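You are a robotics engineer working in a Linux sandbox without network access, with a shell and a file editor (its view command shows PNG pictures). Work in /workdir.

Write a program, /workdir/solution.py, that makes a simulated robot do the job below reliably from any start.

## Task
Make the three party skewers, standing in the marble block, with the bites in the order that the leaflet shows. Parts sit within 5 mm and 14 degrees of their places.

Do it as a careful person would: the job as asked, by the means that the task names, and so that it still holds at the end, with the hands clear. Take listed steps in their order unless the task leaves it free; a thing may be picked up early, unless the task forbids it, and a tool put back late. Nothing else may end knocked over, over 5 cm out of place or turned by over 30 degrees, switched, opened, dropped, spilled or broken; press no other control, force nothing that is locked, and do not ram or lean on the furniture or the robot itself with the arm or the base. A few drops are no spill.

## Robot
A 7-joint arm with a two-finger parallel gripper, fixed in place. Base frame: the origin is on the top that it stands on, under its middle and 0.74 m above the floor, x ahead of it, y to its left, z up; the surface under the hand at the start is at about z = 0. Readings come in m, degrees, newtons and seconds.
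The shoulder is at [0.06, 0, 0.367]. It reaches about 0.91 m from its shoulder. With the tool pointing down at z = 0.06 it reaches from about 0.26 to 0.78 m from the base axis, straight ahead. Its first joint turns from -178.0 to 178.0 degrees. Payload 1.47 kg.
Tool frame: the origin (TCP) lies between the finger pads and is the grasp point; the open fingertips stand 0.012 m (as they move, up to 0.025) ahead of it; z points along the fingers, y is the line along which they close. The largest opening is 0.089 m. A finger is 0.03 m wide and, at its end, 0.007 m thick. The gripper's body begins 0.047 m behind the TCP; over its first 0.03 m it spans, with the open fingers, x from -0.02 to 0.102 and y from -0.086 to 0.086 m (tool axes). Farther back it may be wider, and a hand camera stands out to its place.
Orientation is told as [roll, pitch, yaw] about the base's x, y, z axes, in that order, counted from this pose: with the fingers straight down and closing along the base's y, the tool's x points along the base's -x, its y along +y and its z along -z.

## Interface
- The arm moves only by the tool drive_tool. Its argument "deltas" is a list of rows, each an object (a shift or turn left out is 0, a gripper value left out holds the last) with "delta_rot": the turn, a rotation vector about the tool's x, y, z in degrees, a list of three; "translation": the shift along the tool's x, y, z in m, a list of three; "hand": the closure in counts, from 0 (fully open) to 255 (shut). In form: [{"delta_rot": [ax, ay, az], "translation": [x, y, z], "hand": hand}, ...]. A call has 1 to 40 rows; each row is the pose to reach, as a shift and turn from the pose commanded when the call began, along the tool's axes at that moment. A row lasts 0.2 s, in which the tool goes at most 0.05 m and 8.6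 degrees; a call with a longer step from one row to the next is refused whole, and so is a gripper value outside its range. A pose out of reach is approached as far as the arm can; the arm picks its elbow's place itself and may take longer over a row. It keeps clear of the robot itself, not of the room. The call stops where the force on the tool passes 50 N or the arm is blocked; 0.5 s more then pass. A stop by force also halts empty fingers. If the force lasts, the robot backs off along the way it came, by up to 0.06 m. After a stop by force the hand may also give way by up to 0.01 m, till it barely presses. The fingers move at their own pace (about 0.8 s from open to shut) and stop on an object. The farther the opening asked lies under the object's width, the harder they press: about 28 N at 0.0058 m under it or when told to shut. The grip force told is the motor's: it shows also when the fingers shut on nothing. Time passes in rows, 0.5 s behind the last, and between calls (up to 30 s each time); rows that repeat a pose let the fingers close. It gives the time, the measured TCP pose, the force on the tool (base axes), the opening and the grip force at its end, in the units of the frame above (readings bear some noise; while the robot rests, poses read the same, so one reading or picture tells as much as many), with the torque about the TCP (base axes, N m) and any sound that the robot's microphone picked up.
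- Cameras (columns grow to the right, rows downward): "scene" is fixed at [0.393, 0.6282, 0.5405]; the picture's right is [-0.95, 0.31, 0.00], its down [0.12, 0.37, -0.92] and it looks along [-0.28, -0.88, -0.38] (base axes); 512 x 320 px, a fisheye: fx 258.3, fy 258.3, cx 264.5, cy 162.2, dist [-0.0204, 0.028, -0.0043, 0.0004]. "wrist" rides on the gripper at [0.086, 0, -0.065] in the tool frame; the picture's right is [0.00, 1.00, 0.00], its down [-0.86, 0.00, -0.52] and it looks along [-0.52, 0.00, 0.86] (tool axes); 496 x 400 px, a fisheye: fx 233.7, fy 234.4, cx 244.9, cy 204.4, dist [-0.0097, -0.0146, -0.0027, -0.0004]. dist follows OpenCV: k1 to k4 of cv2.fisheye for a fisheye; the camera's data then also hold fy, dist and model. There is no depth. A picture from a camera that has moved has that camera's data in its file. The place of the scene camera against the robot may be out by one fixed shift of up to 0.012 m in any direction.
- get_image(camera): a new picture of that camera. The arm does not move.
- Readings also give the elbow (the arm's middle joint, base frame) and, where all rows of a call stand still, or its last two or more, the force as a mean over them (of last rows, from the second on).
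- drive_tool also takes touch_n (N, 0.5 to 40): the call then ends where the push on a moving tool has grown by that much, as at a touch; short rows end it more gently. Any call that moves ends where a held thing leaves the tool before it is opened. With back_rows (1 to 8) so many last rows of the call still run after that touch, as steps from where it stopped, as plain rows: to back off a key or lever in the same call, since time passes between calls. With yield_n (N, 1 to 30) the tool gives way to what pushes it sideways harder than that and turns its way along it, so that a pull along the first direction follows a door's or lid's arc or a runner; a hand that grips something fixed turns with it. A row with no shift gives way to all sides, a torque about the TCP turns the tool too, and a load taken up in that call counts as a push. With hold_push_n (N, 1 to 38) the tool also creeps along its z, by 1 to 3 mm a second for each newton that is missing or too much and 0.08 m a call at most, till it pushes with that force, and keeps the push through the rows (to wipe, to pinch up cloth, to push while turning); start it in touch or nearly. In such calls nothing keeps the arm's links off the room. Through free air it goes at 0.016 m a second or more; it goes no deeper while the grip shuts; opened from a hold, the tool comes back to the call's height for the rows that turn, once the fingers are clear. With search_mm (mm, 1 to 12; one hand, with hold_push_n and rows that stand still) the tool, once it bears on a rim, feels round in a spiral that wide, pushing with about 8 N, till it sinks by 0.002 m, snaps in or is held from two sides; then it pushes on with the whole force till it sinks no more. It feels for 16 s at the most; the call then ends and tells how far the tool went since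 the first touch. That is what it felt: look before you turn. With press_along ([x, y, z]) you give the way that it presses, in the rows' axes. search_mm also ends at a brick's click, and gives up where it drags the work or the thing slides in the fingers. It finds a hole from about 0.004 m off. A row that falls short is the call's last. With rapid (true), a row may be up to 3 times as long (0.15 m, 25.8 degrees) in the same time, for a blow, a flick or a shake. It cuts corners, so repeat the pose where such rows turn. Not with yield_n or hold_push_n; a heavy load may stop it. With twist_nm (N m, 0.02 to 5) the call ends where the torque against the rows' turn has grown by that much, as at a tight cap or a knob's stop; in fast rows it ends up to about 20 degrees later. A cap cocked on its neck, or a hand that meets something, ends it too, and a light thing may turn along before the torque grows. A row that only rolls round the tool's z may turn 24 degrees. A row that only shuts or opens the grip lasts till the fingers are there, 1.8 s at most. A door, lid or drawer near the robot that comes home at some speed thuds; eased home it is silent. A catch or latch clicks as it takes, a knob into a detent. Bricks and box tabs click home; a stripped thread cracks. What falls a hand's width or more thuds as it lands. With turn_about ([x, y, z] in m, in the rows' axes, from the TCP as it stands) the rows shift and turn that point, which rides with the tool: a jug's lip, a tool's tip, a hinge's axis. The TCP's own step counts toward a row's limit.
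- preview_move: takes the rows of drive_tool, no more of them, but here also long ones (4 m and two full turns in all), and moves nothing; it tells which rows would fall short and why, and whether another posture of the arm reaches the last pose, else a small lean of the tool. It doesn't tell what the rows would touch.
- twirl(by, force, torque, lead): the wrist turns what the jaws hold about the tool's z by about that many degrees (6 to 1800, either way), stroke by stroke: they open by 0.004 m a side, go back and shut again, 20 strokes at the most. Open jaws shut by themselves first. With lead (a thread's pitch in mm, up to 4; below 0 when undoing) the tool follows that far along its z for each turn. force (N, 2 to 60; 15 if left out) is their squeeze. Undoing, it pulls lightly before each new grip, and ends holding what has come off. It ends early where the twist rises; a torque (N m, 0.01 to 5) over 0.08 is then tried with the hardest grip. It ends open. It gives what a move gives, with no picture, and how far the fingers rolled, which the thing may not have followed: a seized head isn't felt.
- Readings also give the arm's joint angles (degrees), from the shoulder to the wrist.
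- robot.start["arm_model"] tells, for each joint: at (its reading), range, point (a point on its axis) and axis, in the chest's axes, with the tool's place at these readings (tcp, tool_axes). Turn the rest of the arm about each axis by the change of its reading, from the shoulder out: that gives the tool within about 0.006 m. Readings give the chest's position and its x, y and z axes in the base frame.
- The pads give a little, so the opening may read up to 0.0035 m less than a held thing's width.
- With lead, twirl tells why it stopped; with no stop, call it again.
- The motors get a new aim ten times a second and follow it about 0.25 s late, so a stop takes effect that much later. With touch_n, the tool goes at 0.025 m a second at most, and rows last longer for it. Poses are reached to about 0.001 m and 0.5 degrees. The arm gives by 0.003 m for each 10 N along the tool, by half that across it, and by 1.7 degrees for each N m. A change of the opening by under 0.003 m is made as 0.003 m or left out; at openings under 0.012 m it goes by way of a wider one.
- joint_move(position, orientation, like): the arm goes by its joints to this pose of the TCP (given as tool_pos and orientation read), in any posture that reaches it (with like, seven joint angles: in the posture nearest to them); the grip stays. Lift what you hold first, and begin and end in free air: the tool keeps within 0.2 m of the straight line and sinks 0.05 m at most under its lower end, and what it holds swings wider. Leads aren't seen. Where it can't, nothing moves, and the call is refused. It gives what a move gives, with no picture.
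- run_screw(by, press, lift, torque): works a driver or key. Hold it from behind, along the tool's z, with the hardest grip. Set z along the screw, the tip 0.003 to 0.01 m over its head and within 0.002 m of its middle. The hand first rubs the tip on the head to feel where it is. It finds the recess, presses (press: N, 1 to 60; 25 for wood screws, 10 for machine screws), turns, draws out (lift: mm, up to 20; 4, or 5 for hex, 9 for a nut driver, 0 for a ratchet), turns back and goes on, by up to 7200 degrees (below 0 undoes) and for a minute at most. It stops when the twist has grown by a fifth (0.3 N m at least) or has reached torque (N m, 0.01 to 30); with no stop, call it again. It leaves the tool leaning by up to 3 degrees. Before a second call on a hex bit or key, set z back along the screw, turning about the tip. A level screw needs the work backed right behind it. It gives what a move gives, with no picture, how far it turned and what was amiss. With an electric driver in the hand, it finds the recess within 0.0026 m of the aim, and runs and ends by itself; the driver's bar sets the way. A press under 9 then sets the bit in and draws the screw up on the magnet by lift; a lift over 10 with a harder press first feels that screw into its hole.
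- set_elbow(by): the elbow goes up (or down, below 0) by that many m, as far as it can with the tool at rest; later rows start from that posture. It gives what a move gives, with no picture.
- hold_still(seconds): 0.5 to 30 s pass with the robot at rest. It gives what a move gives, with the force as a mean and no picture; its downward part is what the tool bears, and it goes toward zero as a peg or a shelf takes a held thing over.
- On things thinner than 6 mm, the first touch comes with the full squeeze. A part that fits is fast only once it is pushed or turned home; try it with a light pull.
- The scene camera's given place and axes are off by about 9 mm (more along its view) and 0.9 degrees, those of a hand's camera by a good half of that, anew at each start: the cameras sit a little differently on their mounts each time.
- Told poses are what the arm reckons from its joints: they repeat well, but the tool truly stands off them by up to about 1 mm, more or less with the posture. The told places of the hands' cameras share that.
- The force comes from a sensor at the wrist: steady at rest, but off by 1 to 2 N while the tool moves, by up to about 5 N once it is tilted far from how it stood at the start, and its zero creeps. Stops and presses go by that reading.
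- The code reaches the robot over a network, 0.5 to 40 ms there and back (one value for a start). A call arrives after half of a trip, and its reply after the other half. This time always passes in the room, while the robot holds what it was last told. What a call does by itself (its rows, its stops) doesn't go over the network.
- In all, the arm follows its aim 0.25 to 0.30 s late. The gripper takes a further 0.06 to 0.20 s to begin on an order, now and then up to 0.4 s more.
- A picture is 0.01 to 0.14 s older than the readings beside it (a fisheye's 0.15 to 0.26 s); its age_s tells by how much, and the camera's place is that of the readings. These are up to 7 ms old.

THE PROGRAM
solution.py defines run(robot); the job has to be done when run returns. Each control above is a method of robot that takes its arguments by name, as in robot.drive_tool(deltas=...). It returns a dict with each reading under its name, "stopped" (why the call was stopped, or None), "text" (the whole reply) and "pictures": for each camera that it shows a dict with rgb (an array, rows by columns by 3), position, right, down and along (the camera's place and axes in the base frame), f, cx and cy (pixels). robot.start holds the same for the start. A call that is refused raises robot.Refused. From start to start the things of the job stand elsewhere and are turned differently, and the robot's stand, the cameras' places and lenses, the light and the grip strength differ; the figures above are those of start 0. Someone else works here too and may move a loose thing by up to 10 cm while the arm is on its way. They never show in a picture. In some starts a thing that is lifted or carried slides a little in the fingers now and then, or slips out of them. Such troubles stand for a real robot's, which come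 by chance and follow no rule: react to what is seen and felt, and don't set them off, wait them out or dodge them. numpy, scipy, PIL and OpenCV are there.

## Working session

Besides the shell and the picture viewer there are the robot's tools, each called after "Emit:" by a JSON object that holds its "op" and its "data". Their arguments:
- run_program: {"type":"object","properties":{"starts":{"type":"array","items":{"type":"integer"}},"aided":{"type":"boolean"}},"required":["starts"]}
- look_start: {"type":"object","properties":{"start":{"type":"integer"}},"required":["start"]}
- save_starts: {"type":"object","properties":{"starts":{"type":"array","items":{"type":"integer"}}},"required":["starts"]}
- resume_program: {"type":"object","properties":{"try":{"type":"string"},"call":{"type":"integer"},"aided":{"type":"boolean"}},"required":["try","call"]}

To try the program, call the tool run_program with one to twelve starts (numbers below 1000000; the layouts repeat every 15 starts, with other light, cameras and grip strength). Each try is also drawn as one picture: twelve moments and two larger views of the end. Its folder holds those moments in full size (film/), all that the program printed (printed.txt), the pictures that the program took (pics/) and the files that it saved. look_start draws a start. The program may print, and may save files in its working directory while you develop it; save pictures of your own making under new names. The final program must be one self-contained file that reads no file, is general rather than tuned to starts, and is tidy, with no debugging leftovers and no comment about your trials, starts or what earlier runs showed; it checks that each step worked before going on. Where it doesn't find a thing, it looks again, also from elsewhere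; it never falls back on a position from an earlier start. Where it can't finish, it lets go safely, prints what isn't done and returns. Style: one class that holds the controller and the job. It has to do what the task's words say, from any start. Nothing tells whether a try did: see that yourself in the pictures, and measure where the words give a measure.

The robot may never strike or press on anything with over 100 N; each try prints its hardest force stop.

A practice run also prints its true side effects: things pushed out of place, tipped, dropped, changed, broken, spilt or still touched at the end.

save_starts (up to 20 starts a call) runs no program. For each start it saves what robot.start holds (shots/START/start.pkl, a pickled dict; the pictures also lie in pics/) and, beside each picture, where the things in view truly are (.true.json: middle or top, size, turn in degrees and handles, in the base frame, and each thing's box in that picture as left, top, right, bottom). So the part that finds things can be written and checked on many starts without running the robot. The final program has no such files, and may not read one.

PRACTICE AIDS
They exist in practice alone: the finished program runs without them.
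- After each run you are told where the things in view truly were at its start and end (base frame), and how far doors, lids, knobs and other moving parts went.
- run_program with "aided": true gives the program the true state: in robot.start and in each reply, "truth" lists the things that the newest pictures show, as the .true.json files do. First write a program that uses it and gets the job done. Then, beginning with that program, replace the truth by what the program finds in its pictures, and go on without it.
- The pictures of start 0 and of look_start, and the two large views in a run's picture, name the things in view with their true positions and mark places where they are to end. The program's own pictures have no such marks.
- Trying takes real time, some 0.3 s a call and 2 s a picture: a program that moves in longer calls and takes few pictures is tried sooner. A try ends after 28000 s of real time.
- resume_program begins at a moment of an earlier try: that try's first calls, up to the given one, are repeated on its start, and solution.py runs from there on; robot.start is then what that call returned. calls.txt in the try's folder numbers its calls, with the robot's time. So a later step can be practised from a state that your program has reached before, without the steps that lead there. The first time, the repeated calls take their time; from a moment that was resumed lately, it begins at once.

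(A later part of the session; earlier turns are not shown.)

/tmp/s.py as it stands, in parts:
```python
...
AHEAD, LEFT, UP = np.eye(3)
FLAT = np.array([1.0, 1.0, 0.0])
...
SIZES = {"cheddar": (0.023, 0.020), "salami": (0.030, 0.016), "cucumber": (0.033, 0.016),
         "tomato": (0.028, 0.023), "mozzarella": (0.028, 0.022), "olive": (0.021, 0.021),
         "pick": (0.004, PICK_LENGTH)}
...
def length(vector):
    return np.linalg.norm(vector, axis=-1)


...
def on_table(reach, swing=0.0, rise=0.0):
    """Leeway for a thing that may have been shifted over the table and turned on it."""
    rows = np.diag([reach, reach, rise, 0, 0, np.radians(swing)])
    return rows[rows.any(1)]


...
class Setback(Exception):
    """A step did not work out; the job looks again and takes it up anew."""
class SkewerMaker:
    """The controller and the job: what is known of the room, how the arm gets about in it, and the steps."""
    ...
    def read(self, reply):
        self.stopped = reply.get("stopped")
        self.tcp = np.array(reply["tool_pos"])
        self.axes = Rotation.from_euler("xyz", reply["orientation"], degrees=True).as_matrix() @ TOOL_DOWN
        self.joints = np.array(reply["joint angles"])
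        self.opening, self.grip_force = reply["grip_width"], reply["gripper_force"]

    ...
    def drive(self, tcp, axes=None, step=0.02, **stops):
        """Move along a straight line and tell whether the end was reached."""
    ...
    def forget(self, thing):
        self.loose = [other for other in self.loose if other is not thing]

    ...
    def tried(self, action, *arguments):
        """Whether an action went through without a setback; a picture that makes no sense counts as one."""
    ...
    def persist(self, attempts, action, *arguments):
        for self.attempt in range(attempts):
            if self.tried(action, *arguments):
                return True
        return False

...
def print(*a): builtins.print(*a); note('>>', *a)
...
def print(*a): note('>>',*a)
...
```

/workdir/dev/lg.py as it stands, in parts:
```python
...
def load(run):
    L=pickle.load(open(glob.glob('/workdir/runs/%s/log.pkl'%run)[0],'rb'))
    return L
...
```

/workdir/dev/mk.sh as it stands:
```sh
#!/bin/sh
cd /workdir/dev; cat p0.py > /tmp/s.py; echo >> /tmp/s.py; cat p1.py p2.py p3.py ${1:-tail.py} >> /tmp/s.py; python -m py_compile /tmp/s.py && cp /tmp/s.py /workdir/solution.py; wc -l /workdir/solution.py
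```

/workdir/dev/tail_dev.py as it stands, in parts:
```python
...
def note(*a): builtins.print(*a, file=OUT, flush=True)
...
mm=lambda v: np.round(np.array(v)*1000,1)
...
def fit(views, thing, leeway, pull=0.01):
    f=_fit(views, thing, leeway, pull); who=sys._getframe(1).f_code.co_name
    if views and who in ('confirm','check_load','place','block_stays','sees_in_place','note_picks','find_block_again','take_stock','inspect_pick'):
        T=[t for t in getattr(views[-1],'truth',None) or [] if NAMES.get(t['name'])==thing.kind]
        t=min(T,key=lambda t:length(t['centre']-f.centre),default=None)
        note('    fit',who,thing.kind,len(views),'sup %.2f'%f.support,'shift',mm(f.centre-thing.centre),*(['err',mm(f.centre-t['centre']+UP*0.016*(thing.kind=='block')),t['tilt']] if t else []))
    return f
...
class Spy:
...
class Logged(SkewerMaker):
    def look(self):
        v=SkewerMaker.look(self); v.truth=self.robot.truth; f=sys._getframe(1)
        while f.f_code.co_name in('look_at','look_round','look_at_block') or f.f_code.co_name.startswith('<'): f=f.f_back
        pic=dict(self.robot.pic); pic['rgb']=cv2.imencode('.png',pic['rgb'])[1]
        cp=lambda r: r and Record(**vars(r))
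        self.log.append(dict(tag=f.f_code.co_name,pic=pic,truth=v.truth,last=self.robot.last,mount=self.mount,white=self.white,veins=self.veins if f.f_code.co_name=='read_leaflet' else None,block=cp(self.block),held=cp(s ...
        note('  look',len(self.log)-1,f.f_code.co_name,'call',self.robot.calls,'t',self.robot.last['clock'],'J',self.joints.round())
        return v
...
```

```bash
cd /workdir/dev; for s in 40 3 21; do echo "== $s"; grep "KIND\|  D \|>>" ../runs/057_start$s/out.txt | sed 's/ask //' | grep -v tested | cut -c1-140; done
```

```text
== 40
KIND cheddar lean -30
  D 2.0 21.0  22.8/5.0>22.8/5.2 22.8/5.9>22.8/5.3 22.8/5.0>22.8/5.9 22.8/5.3>22.8/5.1 22.8/5.9>22.8/5.4
  D 2.7 20.3  22.8/8.3>22.8/8.3 22.8/5.5>22.8/5.8 22.8/7.9>22.8/8.0 22.8/6.4>22.8/5.8 22.8/8.6>22.8/8.3
  D 3.4 19.6  22.8/9.0>22.8/8.4 22.8/8.3>22.8/8.6 22.8/7.8>22.8/8.5 22.8/8.7>22.8/8.1 22.8/8.4>22.8/8.7
  D 4.1 18.9  22.8/11.3>22.8/11.1 22.8/11.1>22.8/11.2 22.8/10.9>22.8/11.1 22.8/10.6>22.8/11.8 22.8/11.3>22.8/10.8
  D 4.8 18.2  22.8/11.5>22.8/11.3 22.8/11.6>22.8/11.1 22.8/11.6>22.8/11.2 22.8/10.7>22.8/11.1 22.8/10.9>22.8/11.0
  D 5.5 17.5  22.8/13.6>22.8/13.6 22.8/14.1>22.8/13.8 22.8/14.1>22.8/14.4 22.8/14.1>22.8/13.7 22.8/13.7>22.8/14.3
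  D 6.2 16.8  22.8/16.9>22.8/16.3 22.8/16.4>22.8/17.2 22.8/16.7>22.8/17.1 22.8/16.6>22.8/16.8 22.8/16.7>22.8/16.3
  D 7.3 15.7  22.8/17.7>22.8/16.8 22.8/16.7>22.8/16.3 22.8/17.1>22.8/17.1 22.8/16.9>22.8/17.1 22.8/17.0>22.8/16.6
  D 9.0 14.0  22.8/25.2>22.8/24.4 22.8/24.8>22.8/24.4 22.8/24.5>22.8/24.3 22.8/24.8>22.8/24.2 22.8/24.6>22.8/24.5
  D 12.0 11.0  22.8/28.2>22.8/27.6 22.8/27.6>22.8/27.5 22.8/28.0>22.8/27.9 22.8/28.1>22.8/27.2 22.8/27.9>22.8/28.1
KIND salami lean -30
  D 2.0 28.0  29.3/2.8>29.3/2.6 29.3/2.4>29.3/2.5 29.3/2.4>29.3/2.7 29.3/2.5>29.3/2.7 29.3/3.0>29.3/2.7
  D 2.7 27.3  29.3/5.2>29.3/5.3 29.3/5.4>29.3/5.6 29.3/5.4>29.3/5.2 29.3/5.6>29.3/5.6 29.3/5.5>29.3/5.6
  D 3.4 26.6  29.3/5.2>29.3/5.1 29.3/5.4>29.3/5.6 29.3/5.8>29.3/5.6 29.3/5.9>29.3/5.3 29.3/5.4>29.3/6.0
  D 4.1 25.9  29.3/8.2>29.3/8.0 29.3/7.9>29.3/8.5 29.3/7.8>29.3/8.5 29.3/8.8>29.3/8.8 29.3/8.2>29.3/8.1
  D 4.8 25.2  29.3/10.5>29.3/11.0 29.3/8.6>29.3/8.6 29.3/11.1>29.3/11.4 29.3/8.6>29.3/8.6 28.8/11.2>28.8/10.9
  D 5.5 24.5  28.8/10.9>28.8/11.1 28.8/11.2>28.8/11.3 28.8/10.9>28.8/11.6 28.8/11.5>28.8/11.5 28.8/11.1>28.8/11.1
  D 6.2 23.8  28.8/13.7>28.8/13.8 28.8/13.5>28.8/13.9 27.6/11.4>27.6/11.3 27.6/10.8>27.6/11.8 27.6/11.5>27.6/10.8
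  D 7.3 22.7  27.6/13.6>27.6/13.9 27.6/14.2>27.6/14.2 27.6/13.9>27.6/14.1 27.6/13.9>27.6/13.8 27.6/14.4>27.6/13.6
  D 9.0 21.0  27.6/17.0>27.6/16.9 27.6/16.5>27.6/16.5 27.6/16.7>27.6/16.1 27.6/16.4>27.6/16.8 27.6/16.2>27.6/16.5
  D 12.0 18.0  27.6/24.8>27.6/24.7 27.6/25.2>27.6/25.2 27.6/25.2>27.6/25.6 27.6/25.3>27.6/25.6 27.6/25.7>27.6/25.0
>> Setback: the cucumber is not where it was
KIND tomato lean 30
  D 2.0 26.0  26.5/0.5>26.5/0.5 26.5/0.0>26.5/1.2 26.5/0.4>26.5/0.1 26.5/0.7>26.5/0.1 26.5/0.0>26.5/0.0
  D 2.7 25.3  26.0/1.5>26.0/1.8 26.0/1.9>26.0/2.2 26.0/1.5>26.0/1.4 26.0/1.5>26.0/1.7 26.0/0.7>26.5/0.8
  D 3.4 24.6  26.0/2.5>26.0/1.8 25.6/2.6>25.6/2.4 25.6/2.7>25.6/2.4 25.6/2.5>25.6/2.4 25.6/3.0>25.6/2.2
  D 4.1 23.9  25.6/3.0>25.6/2.9 25.6/2.6>25.6/2.1 25.6/2.5>25.6/2.7 25.6/3.3>25.6/2.9 25.6/2.6>25.6/2.9
  D 4.8 23.2  25.6/4.4>25.6/3.8 25.2/4.8>25.2/5.3 25.6/4.1>25.6/3.8 25.2/4.5>25.2/5.2 25.6/3.5>25.6/3.9
  D 5.5 22.5  25.2/4.6>25.2/4.3 25.2/4.4>25.2/5.8 25.2/5.4>25.2/5.0 25.2/4.9>25.2/4.9 24.8/5.7>24.8/5.0
  D 6.2 21.8  24.8/5.4>24.8/5.9 24.8/5.4>24.8/5.9 24.8/5.2>24.8/5.2 24.8/5.2>24.8/5.2 24.8/5.3>24.8/5.6
  D 7.3 20.7  24.8/7.2>24.8/7.4 24.4/7.9>24.4/7.3 24.4/7.8>24.4/8.0 24.4/8.2>24.4/7.9 24.4/8.5>24.4/8.3
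  D 9.0 19.0  24.4/11.1>24.4/10.8 24.4/11.0>24.4/10.8 24.4/10.9>24.4/11.0 24.4/11.0>24.4/11.1 24.4/10.8>24.4/11.5
  D 12.0 16.0  22.8/16.6>22.8/16.4 22.8/16.8>22.8/16.6 22.8/16.7>22.8/16.0 22.8/16.7>22.8/16.7 22.8/16.7>22.8/16.7
KIND mozzarella lean 30
  D 2.0 26.0  26.0/0.6>26.0/0.8 26.0/0.4>26.0/0.7 26.0/0.2>26.0/0.7 26.0/0.0>26.0/0.0 26.0/0.0>26.0/0.1
  D 2.7 25.3  25.2/0.8>25.2/0.3 25.6/0.8>25.6/0.6 25.6/0.2>25.6/0.1 25.6/0.2>25.6/0.3 25.6/0.1>25.6/0.1
  D 3.4 24.6  24.8/1.1>24.8/1.1 25.2/0.9>25.2/0.9 25.2/0.4>25.2/0.9 24.8/1.7>24.8/1.3 25.2/0.4>25.2/0.8
  D 4.1 23.9  24.8/1.2>24.8/1.7 24.4/1.9>24.4/1.9 21.6/19.5>23.9/0.1 23.9/0.0>23.9/0.0 23.9/0.1>23.9/0.0
KIND olive lean 30
  D 2.0 19.0  19.6/1.0>19.6/1.0 19.6/0.1>19.6/0.5 19.6/0.1>19.6/0.2 19.6/0.1>19.6/0.7 19.6/0.1>19.6/0.0
  D 2.7 18.3  19.2/0.7>19.2/1.3 19.2/0.5>19.2/0.8 18.8/0.9>18.8/1.9 27.2/0.9>18.3/0.0 18.3/0.1>18.3/0.0
  D 3.4 17.6  17.6/0.2>17.6/0.4 17.6/0.2>17.6/0.0 17.6/0.1>17.6/0.0 17.6/0.0>17.6/0.1 17.6/0.0>17.6/0.0
== 3
KIND cheddar lean 30
  D 2.0 21.0  22.8/5.2>22.8/5.3 22.8/5.5>22.8/5.7 22.8/5.6>22.8/4.9 22.8/5.7>22.8/5.8 22.8/5.2>22.8/5.8
  D 2.7 20.3  22.8/7.7>22.8/8.4 22.8/5.7>22.8/5.8 22.8/8.5>22.8/7.8 22.8/5.8>22.8/5.9 22.8/7.6>22.8/8.0
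  D 3.4 19.6  22.8/8.2>22.8/7.9 22.8/7.8>22.8/8.4 22.8/8.9>22.8/8.5 22.8/7.8>22.8/8.3 22.8/8.3>22.8/8.3
  D 4.1 18.9  22.8/11.5>22.8/11.1 22.8/11.5>22.8/10.8 22.8/11.1>22.8/11.5 22.8/11.2>22.8/11.3 22.8/11.0>22.8/11.2
  D 4.8 18.2  22.8/13.9>22.8/13.6 22.8/13.8>22.8/13.7 22.8/13.6>22.8/14.2 22.8/13.7>22.8/13.5 22.8/13.7>22.8/13.3
  D 5.5 17.5  22.8/16.2>22.8/16.5 22.8/16.2>22.8/16.6 22.8/16.4>22.8/16.1 22.8/16.1>22.8/16.2 22.8/16.2>22.8/16.3
  D 6.2 16.8  22.8/17.0>22.8/16.4 22.8/16.7>22.8/16.7 22.8/16.3>22.8/16.7 22.8/16.9>22.8/16.6 22.8/17.2>22.8/16.8
  D 7.3 15.7  22.8/21.9>22.8/21.6 22.8/21.7>22.8/21.6 22.8/21.9>22.8/22.4 22.8/20.0>22.8/20.0 22.8/22.3>22.8/21.8
  D 9.0 14.0  22.8/27.6>22.8/27.2 22.8/22.6>22.8/22.3 22.8/22.5>22.8/22.0 22.8/22.7>22.8/22.8 22.8/23.0>22.8/22.5
  D 12.0 11.0  22.8/28.0>22.8/27.6 22.8/28.0>22.8/28.3 22.8/28.3>22.8/27.4 22.8/28.1>22.8/27.8 22.8/28.1>22.8/28.0
KIND salami lean 30
  D 2.0 28.0  30.0/3.7>30.0/4.3 30.0/5.6>30.0/5.6 30.0/5.5>30.0/5.4 30.0/5.9>30.0/5.6 30.0/5.4>30.0/5.1
  D 2.7 27.3  30.0/5.5>30.0/5.1 30.0/6.0>30.0/5.6 30.0/5.2>30.0/5.5 30.0/5.3>30.0/5.7 30.0/5.8>30.0/5.8
  D 3.4 26.6  30.0/7.5>30.0/8.1 30.0/8.1>30.0/8.2 30.0/8.5>30.0/8.0 30.0/8.5>30.0/8.0 30.0/8.6>30.0/8.1
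  D 4.1 25.9  30.0/11.1>30.0/10.9 30.0/11.0>30.0/11.0 30.0/10.6>30.0/11.6 30.0/11.0>30.0/10.6 30.0/10.9>30.0/10.4
  D 4.8 25.2  29.5/13.8>29.5/13.4 29.5/13.2>29.5/13.5 29.5/13.9>29.5/13.5 29.5/13.8>29.5/13.8 29.5/13.5>29.5/13.9
  D 5.5 24.5  29.5/14.2>29.5/13.7 29.5/13.9>29.5/13.7 29.5/13.5>29.5/13.5 29.5/14.4>29.5/13.6 29.5/13.7>29.5/14.3
  D 6.2 23.8  29.5/16.8>29.5/16.4 29.5/16.6>29.5/16.3 29.5/16.6>29.5/16.8 29.5/16.7>29.5/16.1 29.5/16.5>29.5/16.1
  D 7.3 22.7  29.5/16.8>29.5/16.9 29.5/17.1>29.5/16.9 29.5/17.0>29.5/16.6 29.5/16.2>29.5/16.7 29.5/16.5>29.5/16.5
  D 9.0 21.0  29.5/27.7>29.5/27.3 29.5/22.6>29.5/22.5 29.5/22.3>29.5/22.1 29.5/22.8>29.5/22.6 29.5/22.2>29.5/22.6
  D 12.0 18.0  29.5/27.8>29.5/28.5 29.5/28.1>29.5/28.2 29.5/28.3>29.5/27.5 29.5/27.8>29.5/28.8 29.5/28.3>29.5/27.8
KIND cucumber lean 30
  D 2.0 31.0  32.1/3.5>32.1/2.8 32.1/3.0>32.1/3.0 32.1/2.7>32.1/2.4 32.1/2.9>32.1/2.6 32.1/3.1>32.1/2.9
  D 2.7 30.3  32.1/5.0>32.1/4.6 32.1/3.6>32.1/3.9 32.1/4.5>32.1/5.0 32.1/3.4>32.1/3.6 31.6/4.6>31.6/3.8
  D 3.4 29.6  31.6/5.6>31.6/5.1 31.6/5.2>31.6/6.1 31.6/5.8>31.6/5.6 31.6/5.3>31.6/5.6 31.6/5.8>31.6/5.5
  D 4.1 28.9  31.6/5.8>31.6/5.6 31.6/5.3>31.6/5.5 31.6/5.1>31.6/5.6 31.6/4.9>31.6/5.5 31.6/5.4>31.6/5.2
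  D 4.8 28.2  31.2/7.8>31.2/7.0 31.2/7.6>31.2/7.7 31.2/7.7>31.2/8.1 31.2/7.3>31.2/7.8 31.2/8.1>31.2/8.2
  D 5.5 27.5  31.2/8.3>31.2/8.1 31.2/8.5>31.2/8.3 31.2/8.7>31.2/8.4 31.2/8.5>31.2/8.5 31.2/8.4>31.2/8.5
  D 6.2 26.8  30.8/10.5>30.8/10.1 30.8/10.7>30.8/11.5 30.8/9.8>30.8/10.2 30.8/10.9>30.8/10.8 30.8/11.0>30.8/10.5
  D 7.3 25.7  30.8/12.3>30.8/13.1 30.4/12.8>30.4/12.8 30.4/13.3>30.4/13.4 30.4/13.4>30.4/13.7 30.4/13.4>30.4/13.4
  D 9.0 24.0  30.4/15.4>30.4/15.6 30.4/15.3>30.4/16.1 30.4/15.9>30.4/15.4 30.4/16.2>30.4/15.7 30.0/15.6>30.0/15.9
  D 12.0 21.0  29.3/21.8>29.3/23.1 28.8/23.4>28.8/23.3 28.8/21.9>28.8/21.9 28.8/21.6>28.8/22.1 28.8/21.3>28.8/21.9
KIND tomato lean 30
  D 2.0 26.0  26.7/2.0>26.7/2.1 26.0/0.0>26.0/0.1 26.0/0.1>26.0/0.1 26.0/0.1>26.0/0.1 26.0/0.1>26.0/0.1
  D 2.7 25.3  25.6/1.3>25.6/1.1 25.6/0.5>25.6/0.7 25.6/0.4>25.6/0.3 25.6/0.1>25.6/0.1 25.6/0.1>25.6/0.0
  D 3.4 24.6  25.2/1.6>25.2/2.0 25.6/0.6>25.6/1.2 25.2/1.4>25.2/1.7 25.2/0.4>25.2/1.4 25.2/1.3>25.2/1.6
  D 4.1 23.9  24.8/2.1>24.8/2.0 24.8/2.4>24.8/2.6 24.8/2.3>24.8/3.3 24.4/0.0>24.4/0.1 24.4/0.0>24.4/0.0
  D 4.8 23.2  23.9/1.1>23.9/0.9 23.9/0.8>23.9/0.6 23.7/1.2>23.7/1.0 23.9/0.9>23.9/0.8 23.9/0.7>23.9/0.6
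  D 5.5 22.5  22.4/17.3>23.2/0.4 22.8/1.7>22.8/1.8 23.2/1.0>23.2/1.3 23.2/0.9>23.2/0.3 23.2/1.7>23.2/1.4
  D 6.2 21.8  22.8/1.2>22.8/2.4 22.8/2.2>22.8/2.9 22.8/2.9>22.8/2.6 21.1/21.9>22.4/2.9 22.8/1.1>22.8/1.4
  D 7.3 20.7  22.4/3.5>22.4/2.9 22.4/2.5>22.4/3.6 22.4/3.1>22.4/3.0 22.4/2.7>22.4/2.6 22.4/2.5>22.4/3.1
  D 9.0 19.0  22.0/6.3>22.0/6.1 22.0/5.5>22.0/5.9 22.0/5.7>22.0/5.2 22.0/5.8>22.0/5.8 22.0/5.6>22.0/5.2
  D 12.0 16.0  21.1/13.1>21.1/13.7 21.1/13.8>21.1/13.5 21.1/12.9>21.1/13.3 21.1/13.8>21.1/13.5 21.1/13.5>21.1/12.7
KIND mozzarella lean -30
  D 2.0 26.0  26.5/0.1>26.5/0.1 26.5/0.1>26.5/0.0 26.5/0.0>26.5/0.2 26.5/0.1>26.5/0.1 26.5/0.1>26.5/0.1
  D 2.7 25.3  26.0/0.9>26.0/1.4 26.0/0.4>26.0/0.5 25.6/1.7>25.6/1.0 26.0/0.4>26.0/0.6 26.0/0.5>26.0/0.8
  D 3.4 24.6  26.7/1.2>24.8/0.1 24.8/0.1>24.8/0.1 24.8/0.1>24.8/0.1 24.8/0.1>24.8/0.1 24.8/0.0>24.8/0.1
KIND olive lean -20
  D 2.0 19.0  19.6/1.3>19.6/1.4 19.6/0.9>19.6/0.6 20.0/0.9>20.0/0.1 19.6/1.6>19.6/1.3 19.6/0.8>19.6/0.9
  D 2.7 18.3  19.6/1.6>19.6/2.1 19.2/2.2>19.2/2.2 19.2/2.1>19.2/2.8 21.1/1.9>18.8/0.0 18.8/0.1>18.8/0.0
  D 3.4 17.6  18.1/0.0>18.1/0.0 18.1/0.1>18.1/0.1 18.1/0.0>18.1/0.1 18.1/0.0>18.1/0.1 18.1/0.1>18.1/0.0
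  D 4.1 16.9  17.2/0.4>17.2/0.2 17.6/0.7>17.6/1.1 17.6/0.3>17.6/0.4 17.6/0.1>17.6/0.0 17.6/0.1>17.6/0.1
  D 4.8 16.2  17.2/1.6>17.2/1.2 16.8/2.6>16.8/2.3 17.2/1.1>17.2/1.4 16.8/1.8>16.8/2.1 17.2/0.8>17.2/1.0
  D 5.5 15.5  16.8/3.6>16.8/4.0 16.8/2.9>16.8/3.0 16.8/2.8>16.8/2.7 16.8/3.2>16.8/2.7 16.8/2.4>16.8/3.5
  D 6.2 14.8  16.4/4.4>16.4/4.8 16.8/3.5>16.8/3.2 16.8/4.8>16.4/4.7 16.8/3.5>16.8/3.8 16.8/2.8>16.4/4.7
  D 7.3 13.7  16.4/7.6>16.4/7.1 16.4/6.1>16.4/5.8 16.4/7.4>16.4/7.4 16.4/7.9>16.4/7.4 16.4/7.6>16.4/7.3
  D 9.0 12.0  16.0/10.4>16.0/10.9 16.0/10.9>16.0/11.0 16.0/12.3>16.0/11.9 16.0/11.0>16.0/11.4 16.0/11.0>16.0/10.8
  D 12.0 9.0  15.5/16.9>15.5/17.0 15.5/15.9>15.5/16.8 15.3/17.8>15.3/17.7 15.3/16.5>15.3/16.6 15.3/15.9>15.3/16.5
== 21
KIND cheddar lean 30
  D 2.0 21.0  22.9/5.0>22.9/4.5 22.9/4.3>22.9/4.2 22.9/4.4>22.9/3.8 22.9/4.0>22.9/4.6 22.9/3.9>22.9/4.6
  D 2.7 20.3  22.9/6.2>22.9/5.6 22.9/5.8>22.9/5.8 22.9/5.7>22.9/6.6 22.9/5.8>22.9/6.2 22.9/5.9>22.9/6.0
  D 3.4 19.6  22.9/6.5>22.9/6.2 22.9/6.5>22.9/6.2 22.9/6.3>22.9/6.3 22.9/6.4>22.9/6.2 22.9/5.9>22.9/6.2
  D 4.1 18.9  22.9/8.3>22.9/7.8 22.9/8.3>22.9/8.4 22.9/8.6>22.9/8.8 22.9/8.1>22.9/8.4 22.9/8.2>22.9/8.7
  D 4.8 18.2  22.9/10.0>22.9/10.2 22.9/9.9>22.9/10.4 22.9/10.7>22.9/10.5 22.9/10.1>22.9/10.0 22.9/10.4>22.9/9.9
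  D 5.5 17.5  22.9/12.4>22.9/12.4 22.9/11.8>22.9/12.3 22.9/12.3>22.9/12.1 22.9/12.5>22.9/12.0 22.9/12.5>22.9/12.0
  D 6.2 16.8  22.9/12.3>22.9/12.6 22.9/12.5>22.9/13.1 22.9/13.1>22.9/13.0 22.9/12.9>22.9/12.4 22.9/12.9>22.9/12.7
  D 7.3 15.7  22.9/14.9>22.9/14.2 22.9/14.3>22.9/14.8 22.9/14.5>22.9/14.4 22.9/14.9>22.9/15.2 22.9/14.9>22.9/14.6
  D 9.0 14.0  22.9/20.7>22.9/20.3 22.9/16.6>22.9/16.9 22.9/20.6>22.9/21.1 22.9/17.0>22.9/16.6 22.9/20.9>22.9/20.3
  D 12.0 11.0  22.9/21.1>22.9/21.3 22.9/21.8>22.9/20.7 22.9/21.1>22.9/20.8 22.9/20.8>22.9/20.5 22.9/21.2>22.9/20.7
KIND salami lean 30
  D 2.0 28.0  28.9/0.3>28.9/0.5 28.3/1.7>28.3/2.2 28.3/2.5>28.3/1.9 28.3/1.9>28.3/2.1 28.3/2.0>28.3/1.9
  D 2.7 27.3  28.3/1.8>28.3/1.9 28.3/2.1>28.3/1.8 28.3/1.6>28.3/2.1 28.3/1.6>28.3/1.7 28.3/2.3>28.3/2.3
  D 3.4 26.6  28.3/3.7>28.3/3.8 28.3/3.6>28.3/4.2 28.3/4.3>28.3/4.2 28.3/4.2>28.3/4.5 28.3/4.3>28.3/4.2
  D 4.1 25.9  28.3/6.0>28.3/6.0 28.3/3.9>28.3/4.4 28.3/5.8>28.3/6.2 28.3/4.4>28.3/4.3 28.3/3.5>28.3/4.6
  D 4.8 25.2  28.3/5.9>28.3/6.3 28.3/6.2>28.3/6.3 28.3/7.0>28.3/6.3 28.3/5.9>28.3/6.7 28.3/6.0>28.3/6.3
  D 5.5 24.5  28.3/8.1>28.3/8.5 28.3/7.9>28.3/8.2 28.3/8.1>28.3/8.8 28.3/7.5>28.3/8.1 28.3/8.0>28.3/7.7
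  D 6.2 23.8  28.3/7.8>28.3/8.5 28.3/8.4>28.3/8.6 28.3/8.3>28.3/8.1 28.1/8.4>28.1/8.7 28.1/8.3>28.1/7.8
  D 7.3 22.7  28.1/10.4>28.1/10.4 27.6/9.7>27.6/10.1 27.6/10.2>27.6/10.3 27.6/10.9>27.6/10.3 27.6/10.2>27.6/10.6
  D 9.0 21.0  27.6/12.7>27.6/12.6 27.6/11.9>27.6/12.8 27.6/12.7>27.6/12.4 27.6/12.7>27.6/12.2 27.6/12.5>27.6/12.3
  D 12.0 18.0  27.6/18.6>27.6/17.9 27.6/18.7>27.6/18.3 27.6/18.8>27.6/18.7 27.6/18.9>27.6/18.9 27.6/18.1>27.6/18.7
KIND cucumber lean 30
  D 2.0 31.0  32.5/2.1>32.5/2.1 32.5/1.4>32.5/2.2 32.5/1.6>32.5/2.5 32.5/2.0>32.5/2.0 32.5/1.6>32.5/1.8
  D 2.7 30.3  32.5/3.6>32.5/3.4 32.0/4.5>32.0/3.8 32.0/4.3>32.0/4.2 32.0/4.1>32.0/4.1 32.0/4.1>32.0/4.1
  D 3.4 29.6  32.0/4.4>32.0/4.0 32.0/4.2>32.0/4.2 32.0/4.1>32.0/4.5 32.0/4.1>32.0/4.4 32.0/4.3>32.0/4.2
  D 4.1 28.9  32.0/5.3>32.0/5.5 32.0/5.5>32.0/5.9 32.0/6.1>32.0/6.2 32.0/6.1>32.0/5.7 32.0/6.5>32.0/5.8
  D 4.8 28.2  31.7/7.6>31.7/7.5 32.0/7.0>32.0/6.2 32.0/6.1>32.0/6.5 31.7/7.6>31.7/7.8 32.0/6.8>32.0/6.5
  D 5.5 27.5  31.7/7.6>31.7/8.4 31.7/8.6>31.7/8.3 31.7/8.0>31.7/7.8 31.7/8.6>31.7/8.2 31.7/8.0>31.7/8.4
  D 6.2 26.8  31.7/9.5>31.7/10.0 31.7/10.0>31.7/9.9 31.7/9.4>31.7/10.2 31.7/9.2>31.7/9.7 31.7/10.1>31.7/9.7
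  D 7.3 25.7  31.2/11.6>31.2/11.4 31.2/11.6>31.2/11.9 31.2/10.9>31.2/11.2 31.2/11.8>31.2/11.9 31.2/10.7>31.2/11.0
  D 9.0 24.0  31.2/14.0>31.2/13.5 31.2/12.3>31.2/12.7 31.2/12.4>31.2/13.2 31.2/12.8>31.2/12.4 31.2/12.8>31.2/12.8
  D 12.0 21.0  30.7/19.3>30.7/20.0 30.7/18.9>30.7/18.9 30.7/18.4>30.7/18.8 30.7/18.7>30.7/18.4 30.7/18.7>30.7/18.9
KIND tomato lean 30
  D 2.0 26.0  26.5/0.6>26.5/0.9 26.8/0.4>26.8/0.7 26.5/1.1>26.5/1.4 26.8/1.0>26.8/0.2 26.5/1.7>26.5/1.4
  D 2.7 25.3  26.5/1.5>26.5/1.7 26.5/2.3>26.5/2.0 26.5/1.6>26.5/1.4 26.5/1.8>26.5/2.2 26.5/1.5>26.5/1.9
  D 3.4 24.6  26.5/2.6>26.5/2.3 26.5/1.6>26.5/1.7 26.5/2.2>26.5/2.6 26.5/1.7>26.5/2.3 26.5/1.9>26.5/2.3
  D 4.1 23.9  26.0/3.7>26.0/3.7 26.0/3.4>26.0/3.5 26.0/2.5>26.0/2.8 26.0/4.1>26.0/3.5 26.0/2.4>26.0/2.9
  D 4.8 23.2  26.0/3.0>26.0/4.0 26.0/4.5>26.0/3.6 26.0/4.1>26.0/4.3 25.5/4.0>26.0/4.1 26.0/3.7>26.0/4.0
  D 5.5 22.5  25.5/4.7>25.5/5.4 25.5/4.6>25.5/4.7 25.5/5.5>25.5/5.8 25.5/4.7>25.5/4.8 25.5/5.1>25.5/5.0
  D 6.2 21.8  25.5/6.2>25.5/5.9 25.5/5.9>25.5/6.0 25.5/6.0>25.5/5.9 25.5/5.6>25.5/5.9 25.5/6.4>25.5/6.3
  D 7.3 20.7  25.2/7.8>25.2/8.0 25.2/8.0>25.2/8.6 25.2/8.3>25.2/7.9 25.2/8.2>25.2/8.0 25.2/8.5>25.2/8.3
  D 9.0 19.0  25.2/10.3>25.2/9.8 25.2/10.7>25.2/10.2 25.2/10.5>25.2/10.5 24.7/10.2>24.7/9.6 24.7/9.8>24.7/10.3
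  D 12.0 16.0  24.7/16.5>24.7/16.9 24.4/17.1>24.4/16.9 24.4/16.4>24.4/16.7 24.4/16.4>24.4/16.2 24.4/16.1>24.4/16.4
KIND mozzarella lean 30
  D 2.0 26.0  26.5/0.0>26.5/0.0 26.5/0.1>26.5/0.0 26.5/0.1>26.5/0.1 26.5/0.1>26.5/0.0 26.5/0.1>26.5/0.0
  D 2.7 25.3  26.0/0.6>26.0/0.9 26.0/0.4>26.0/0.3 25.5/0.9>25.5/1.3 25.5/0.8>25.5/1.1 25.5/0.8>25.5/0.1
  D 3.4 24.6  25.5/0.8>25.5/1.6 25.2/1.5>25.2/1.5 25.5/0.4>25.5/0.8 25.2/0.9>25.2/1.5 25.5/0.6>25.5/0.4
  D 4.1 23.9  25.2/1.4>25.2/2.1 25.2/1.4>25.2/2.2 25.2/1.7>25.2/1.9 25.2/1.8>25.2/2.2 25.2/1.9>25.2/2.4
  D 4.8 23.2  25.2/1.6>25.2/1.6 24.7/3.2>24.7/2.7 24.7/1.8>24.7/2.4 24.7/2.2>24.7/2.2 24.7/1.7>24.7/1.8
  D 5.5 22.5  24.4/3.0>24.4/2.8 24.4/3.2>24.4/3.7 24.7/1.6>24.7/2.9 24.4/3.6>24.4/3.8 24.4/3.9>24.4/3.7
  D 6.2 21.8  24.4/3.2>24.4/4.4 24.4/4.5>24.4/4.6 24.4/4.1>24.4/3.4 24.4/4.4>24.4/4.2 24.4/3.8>24.4/4.0
  D 7.3 20.7  23.9/5.1>23.9/4.6 23.9/5.7>23.9/5.4 23.9/6.0>23.9/6.4 23.9/5.7>23.9/6.2 23.9/5.9>23.9/6.5
  D 9.0 19.0  23.7/9.3>23.7/9.7 23.9/8.2>23.9/8.2 23.7/9.4>23.7/9.6 23.9/8.4>23.9/8.5 23.9/8.3>23.9/7.9
  D 12.0 16.0  23.1/12.1>23.1/12.3 23.1/12.3>23.1/12.8 23.1/12.2>23.1/12.6 23.1/12.7>23.1/11.9 23.1/12.3>23.1/12.0
KIND olive lean 30
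  D 2.0 19.0  19.5/0.2>19.5/0.8 19.5/1.4>19.5/1.8 19.5/1.0>19.5/0.5 19.5/0.0>19.5/0.6 19.5/1.3>19.5/1.1
  D 2.7 18.3  19.2/1.5>19.2/1.8 19.2/1.7>19.2/2.1 19.2/2.0>19.2/1.8 19.2/1.9>19.2/2.2 19.2/2.1>19.2/1.8
  D 3.4 17.6  19.2/1.5>19.2/2.6 19.2/1.8>19.2/2.0 19.2/1.6>19.2/2.2 19.2/2.1>19.2/2.0 19.2/1.6>19.2/1.7
  D 4.1 16.9  18.7/2.8>18.7/3.6 19.2/2.7>19.2/2.6 18.7/3.3>18.7/3.6 19.2/3.1>19.2/2.9 18.7/3.5>18.7/3.3
  D 4.8 16.2  18.7/3.8>18.7/3.6 18.7/4.5>18.7/3.9 18.7/3.7>18.7/4.0 18.7/3.8>18.7/4.5 18.7/4.0>18.7/4.6
  D 5.5 15.5  18.5/5.1>18.5/5.8 18.5/5.7>18.5/4.9 18.5/5.7>18.5/5.1 18.5/5.8>18.5/5.2 18.5/5.8>18.5/5.5
  D 6.2 14.8  18.5/5.7>18.5/5.9 18.5/5.9>18.5/5.6 18.5/6.0>18.5/5.9 18.5/6.0>18.5/6.4 18.5/5.7>18.5/6.6
  D 7.3 13.7  17.9/9.7>17.9/9.9 17.9/8.7>17.9/8.9 17.9/8.0>17.9/7.7 17.9/8.4>17.9/8.9 17.9/8.3>17.9/8.1
  D 9.0 12.0  17.9/11.4>17.9/11.9 17.9/12.2>17.9/12.3 17.9/11.8>17.9/11.8 17.9/11.3>17.9/12.1 17.9/12.4>17.9/12.3
  D 12.0 9.0  16.4/15.1>16.4/13.4 16.4/12.6>16.4/12.7 16.4/12.7>16.4/12.5 16.4/12.3>16.4/12.6 16.4/12.5>16.4/12.9
```

```bash
cd /workdir/dev; cat > x_dent.py <<'E'
import numpy as np, pickle
def run(robot):
    LOG=[]
    def op(w): return robot.drive_tool(deltas=[{'hand':int(round(255*(1-w/0.0887)))}])
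    def trial(tag,w):
        t=op(0.042)['clock']; r=op(w); h=robot.hold_still(seconds=0.5)
        LOG.append((tag,w*1e3,r['clock']-t,r['grip_width']*1e3,r['gripper_force'],h['grip_width']*1e3,h['gripper_force']))
    for w,n in ((0.0217,50),(0.021,50),(0.0227,50),(0.0237,30),(0.0247,30)):
        for k in range(n): trial('a',w)
    for w in (0.0217,0.021,0.0203,0.0196,0.0189,0.0182):
        for k in range(40): trial('b',w)
    op(0.042); pickle.dump(LOG,open('g.pkl','wb'))
E
cp x_dent.py ../solution.py
```

```text
(no output)
```

Emit:
{"op": "resume_program", "data": {"try": "053_start40", "call": 398}}

```text
start 40: the program ran to its end; ended at 2051 s after 1351 calls; force stops 0; side effects: bite mozzarella0 broken; picture: runs/058_start40/film.png
truly, at the start (base frame, m): marble block middle [0.437, -0.067, 0.016], turned -51.0 degrees; party pick middle [0.301, 0.238, 0.074], turned -48.0 degrees; cucumber chunk middle [0.214, 0.08, 0.012], turned -48.0 degrees; mozzarella pearl middle [0.61, -0.267, 0.015], turned -46.0 degrees; pierced tomato middle [0.656, -0.315, 0.016], turned -46.0 degrees; queen olive middle [0.565, -0.219, 0.015], turned -46.0 degrees; party pick middle [0.341, 0.193, 0.074], turned -48.0 degrees; salami chunk middle [0.258, 0.031, 0.012], turned -48.0 degrees; cheddar cube middle [0.17, 0.129, 0.014], turned -48.0 degrees; cucumber chunk middle [0.322, 0.088, 0.012], turned -48.0 degrees; pierced tomato middle [0.63, -0.157, 0.016], turned -46.0 degrees; party pick middle [0.381, 0.149, 0.074], turned -48.0 degrees; cheddar cube middle [0.278, 0.137, 0.014], turned -48.0 degrees; salami chunk middle [0.234, 0.186, 0.012], turned -48.0 degrees; mozzarella pearl middle [0.721, -0.253, 0.015], turned -46.0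 degrees; queen olive middle [0.675, -0.205, 0.015], turned -46.0 degrees
truly, at the end (base frame, m): marble block middle [0.437, -0.067, 0.016], turned -51.0 degrees; cucumber chunk middle [0.437, -0.067, 0.092], turned -39.0 degrees; mozzarella pearl middle [0.393, -0.012, 0.075], turned -129.0 degrees; pierced tomato middle [0.393, -0.012, 0.098], turned -127.0 degrees; queen olive middle [0.467, -0.084, 0.043], turned 47.0 degrees; salami chunk middle [0.436, -0.067, 0.056], turned -31.0 degrees; cheddar cube middle [0.437, -0.067, 0.074], turned -51.0 degrees; cucumber chunk middle [0.393, -0.013, 0.056], turned 28.0 degrees; pierced tomato middle [0.412, -0.045, 0.044], turned -98.0 degrees; cheddar cube middle [0.481, -0.121, 0.058], turned -49.0 degrees; salami chunk middle [0.481, -0.121, 0.076], turned -127.0 degrees; mozzarella pearl middle [0.716, -0.247, 0.015], turned -64.0 degrees; queen olive middle [0.681, -0.208, 0.015], turned -46.0 degrees; bite tray middle [0.657, -0.237, 0.006], turned -46.0 degrees; party skewers leaflet middle [0.647, 0.139, 0.133], turned -41.0 degrees
```

```bash
cd /workdir/dev; cat > t_g.py <<'E'
import pickle,sys,glob,itertools,numpy as np
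L=pickle.load(open(glob.glob('/workdir/runs/%s*/g.pkl'%sys.argv[1])[0],'rb'))
for key,g in itertools.groupby(L,lambda l:l[:2]):
    g=np.array([l[2:] for l in g]); m=np.median(g,0)
    odd=[(i,*np.round(x,1).tolist()) for i,x in enumerate(g) if abs(x[2]-x[4])>2.5 or abs(x[1]-x[3])>0.7 or x[2]>m[2]+5]
    print(key[0],'%.1f'%key[1],len(g),'dur',np.percentile(g[:,0],[0,50,90,100]).round(1),'open',np.percentile(g[:,3],[0,50,100]).round(1),'F',np.percentile(g[:,4],[0,50,100]).round(1),odd[:8])
E
python t_g.py 058
```

```text
a 21.7 50 dur [0.9 1.1 1.2 1.9] open [20.9 22.  25.6] F [ 0.   0.2 21.6] [(0, 1.1, 25.6, 8.1, 25.6, 8.1), (1, 1.1, 25.6, 8.2, 25.6, 8.0), (2, 1.9, 23.9, 4.2, 20.9, 21.6)]
a 21.0 50 dur [0.9 1.1 1.2 1.4] open [19.6 21.1 21.6] F [ 0.   0.1 11.5] [(27, 1.1, 19.6, 11.6, 19.6, 11.5)]
a 22.7 50 dur [0.9 1.1 1.2 1.2] open [22.  22.  23.2] F [0.  0.1 0.5] []
a 23.7 30 dur [0.9 1.1 1.2 1.4] open [23.2 23.9 23.9] F [0.  0.  0.4] []
a 24.7 30 dur [0.9 1.1 1.2 1.2] open [23.9 25.2 25.2] F [0.  0.  0.1] []
b 21.7 40 dur [0.9 1.1 1.2 1.2] open [21.6 22.  22. ] F [0.  0.  0.6] []
b 21.0 40 dur [0.9 1.1 1.2 1.6] open [20.9 21.1 21.6] F [0.  0.1 0.9] []
b 20.3 40 dur [0.9 1.1 1.2 1.5] open [20.4 20.9 20.9] F [0.1 1.  2.3] []
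b 19.6 40 dur [0.9 1.1 1.2 1.4] open [19.6 19.6 20.4] F [0.  0.1 3. ] [(4, 1.1, 20.0, 10.1, 19.6, 0.7)]
b 18.9 40 dur [1.1 1.1 1.2 1.5] open [18.3 19.2 19.6] F [0.3 1.1 7.7] [(5, 1.3, 18.3, 7.5, 18.3, 7.7)]
b 18.2 40 dur [0.9 1.1 1.2 1.6] open [18.1 18.3 18.3] F [0.  0.1 1. ] []
```

```bash
cd /workdir/dev; cat > x_dent.py <<'E'
import numpy as np, pickle
def run(robot):
    LOG=[]
    def op(w): return robot.drive_tool(deltas=[{'hand':int(round(255*(1-w/0.0887)))}])
    def trial(tag,w):
        t=op(0.042)['clock']; r=op(w); h=robot.hold_still(seconds=0.5)
        LOG.append((tag,w*1e3,r['clock']-t,r['grip_width']*1e3,r['gripper_force'],h['grip_width']*1e3,h['gripper_force'])); return h
    up=np.array([0.5,0,-0.866])
    for k in range(4):
        a=robot.hold_still(seconds=1); op(0.029); b=robot.hold_still(seconds=1); op(0.042)
        print(k*0.7,a['tool_pos'],a['ft_force'],b['tool_pos'],b['ft_force'])
        if k<3: robot.drive_tool(deltas=[{'translation':(up*0.0007).tolist()}]*2)
    for w,n in ((0.0217,80),(0.0227,80),(0.0237,60),(0.0247,60)):
        for k in range(n): h=trial('a',w)
        print(h['tool_pos'],h['ft_force'])
    op(0.042); pickle.dump(LOG,open('g.pkl','wb'))
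E
cp x_dent.py ../solution.py
```

```text
(no output)
```

Emit:
{"op": "resume_program", "data": {"try": "053_start40", "call": 398}}

```text
start 40: the program ran to its end; ended at 1509 s after 860 calls; force stops 0; side effects: none; picture: runs/059_start40/film.png
truly, at the start (base frame, m): marble block middle [0.437, -0.067, 0.016], turned -51.0 degrees; party pick middle [0.301, 0.238, 0.074], turned -48.0 degrees; cucumber chunk middle [0.214, 0.08, 0.012], turned -48.0 degrees; mozzarella pearl middle [0.61, -0.267, 0.015], turned -46.0 degrees; pierced tomato middle [0.656, -0.315, 0.016], turned -46.0 degrees; queen olive middle [0.565, -0.219, 0.015], turned -46.0 degrees; party pick middle [0.341, 0.193, 0.074], turned -48.0 degrees; salami chunk middle [0.258, 0.031, 0.012], turned -48.0 degrees; cheddar cube middle [0.17, 0.129, 0.014], turned -48.0 degrees; cucumber chunk middle [0.322, 0.088, 0.012], turned -48.0 degrees; pierced tomato middle [0.63, -0.157, 0.016], turned -46.0 degrees; party pick middle [0.381, 0.149, 0.074], turned -48.0 degrees; cheddar cube middle [0.278, 0.137, 0.014], turned -48.0 degrees; salami chunk middle [0.234, 0.186, 0.012], turned -48.0 degrees; mozzarella pearl middle [0.721, -0.253, 0.015], turned -46.0 degrees; queen olive middle [0.675, -0.205, 0.015], turned -46.0 degrees
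truly, at the end (base frame, m): marble block middle [0.437, -0.067, 0.016], turned -51.0 degrees; cucumber chunk middle [0.437, -0.067, 0.092], turned -39.0 degrees; mozzarella pearl middle [0.393, -0.012, 0.075], turned -129.0 degrees; pierced tomato middle [0.393, -0.012, 0.098], turned -127.0 degrees; queen olive middle [0.467, -0.084, 0.043], turned 47.0 degrees; salami chunk middle [0.436, -0.067, 0.056], turned -31.0 degrees; cheddar cube middle [0.437, -0.067, 0.074], turned -51.0 degrees; cucumber chunk middle [0.393, -0.013, 0.056], turned 28.0 degrees; pierced tomato middle [0.412, -0.045, 0.044], turned -98.0 degrees; cheddar cube middle [0.481, -0.121, 0.058], turned -49.0 degrees; salami chunk middle [0.481, -0.121, 0.076], turned -127.0 degrees; mozzarella pearl middle [0.727, -0.259, 0.015], turned -68.0 degrees; queen olive middle [0.675, -0.205, 0.015], turned -46.0 degrees; bite tray middle [0.642, -0.237, 0.006], turned -46.0 degrees; party skewers leaflet middle [0.647, 0.139, 0.133], turned -41.0 degrees
0.0 [0.7201, -0.2513, 0.0351] [0.0, -0.5, -0.4] [0.7203, -0.2512, 0.0356] [0.7, -0.2, 0.9]
0.7 [0.7203, -0.2512, 0.0355] [0.0, -0.4, -0.6] [0.7204, -0.2511, 0.0356] [0.2, -0.5, -0.2]
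1.4 [0.7202, -0.251, 0.0364] [0.2, -0.5, -0.3] [0.7202, -0.2511, 0.0363] [0.1, -0.5, -0.4]
2.0999999999999996 [0.7204, -0.2508, 0.0372] [0.0, -0.3, -0.5] [0.7204, -0.2507, 0.0372] [0.1, -0.5, -0.4]
[0.7205, -0.2506, 0.0367] [-0.1, -0.2, -0.5]
[0.7207, -0.2511, 0.0371] [0.2, -0.5, -0.4]
[0.7201, -0.2508, 0.0366] [-0.4, -0.3, -0.8]
[0.7205, -0.2514, 0.0364] [-0.3, -0.4, -0.8]
```

```bash
cd /workdir/dev; python t_g.py 059
```

```text
a 21.7 80 dur [1.1 1.1 1.2 1.3] open [25.6 25.6 25.6] F [7.6 8.2 9. ] []
a 22.7 80 dur [0.9 1.1 1.2 1.6] open [25.6 25.6 26. ] F [5.  5.8 8. ] []
a 23.7 60 dur [0.9 1.1 1.2 1.4] open [24.4 24.8 26. ] F [2.4 3.2 5.7] []
a 24.7 60 dur [0.9 1.1 1.2 1.4] open [24.8 25.2 25.2] F [0.  0.9 1.8] []
```

```bash
cd /workdir/dev; cat tail_dev.py > tail_h.py; cat >> tail_h.py <<'E'

class Toucher(Logged):
    def set_opening(self,w):
        f=sys._getframe(1)
        if f.f_code.co_name=='take' and w==f.f_locals['plan'].squeeze:
            kind=f.f_locals['kind']; W=SIZES[kind][0]; z0=self.tcp[2]; aim=self.aim; res=[]
            th=f.f_locals['thing']; vs=f.f_locals['views']+[self.look()]
            zf=fit(vs,th,on_table(0.004,0,0.004),pull=0.002).centre-th.centre
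            for o in (W+0.014,W+0.005):
                self.drive(aim+UP*0.003); SkewerMaker.set_opening(self,o)
                self.drive(aim-UP*0.007,step=0.0006,touch_n=1.5); self.read(self.robot.hold_still(seconds=0.5))
                res+=[aim[2]-self.tcp[2]]
                fz=self.robot.last['ft_force'][2]
            self.drive(aim+UP*0.002)
            note('GAP',kind,'lean %.0f'%np.degrees(np.arcsin(self.axes[2,0])),'r %.2f'%length(self.tcp*FLAT),'reach',mm(z0-aim[2]),'gap',*mm(res),'fz',fz,'zfit',mm(zf[2]))
            self.forget(th)
            raise Setback('tested')
        SkewerMaker.set_opening(self,w)
    def search(self,kind):
        if not self.recipe or not hasattr(self,'go'): Logged.search(self,kind)
    def work(self):
        self.persist(4,self.survey); self.go=1
        for kind in ['salami','cucumber','tomato','mozzarella','mozzarella','olive','tomato']: self.tried(self.take,kind,1)
def print(*a): note('>>',*a)
def run(robot):
    m=Toucher(Spy(robot)); m.log=[]
    try: m.work()
    except Exception: note(traceback.format_exc()); raise
E
./mk.sh tail_h.py
```

```text
1806 /workdir/solution.py
```

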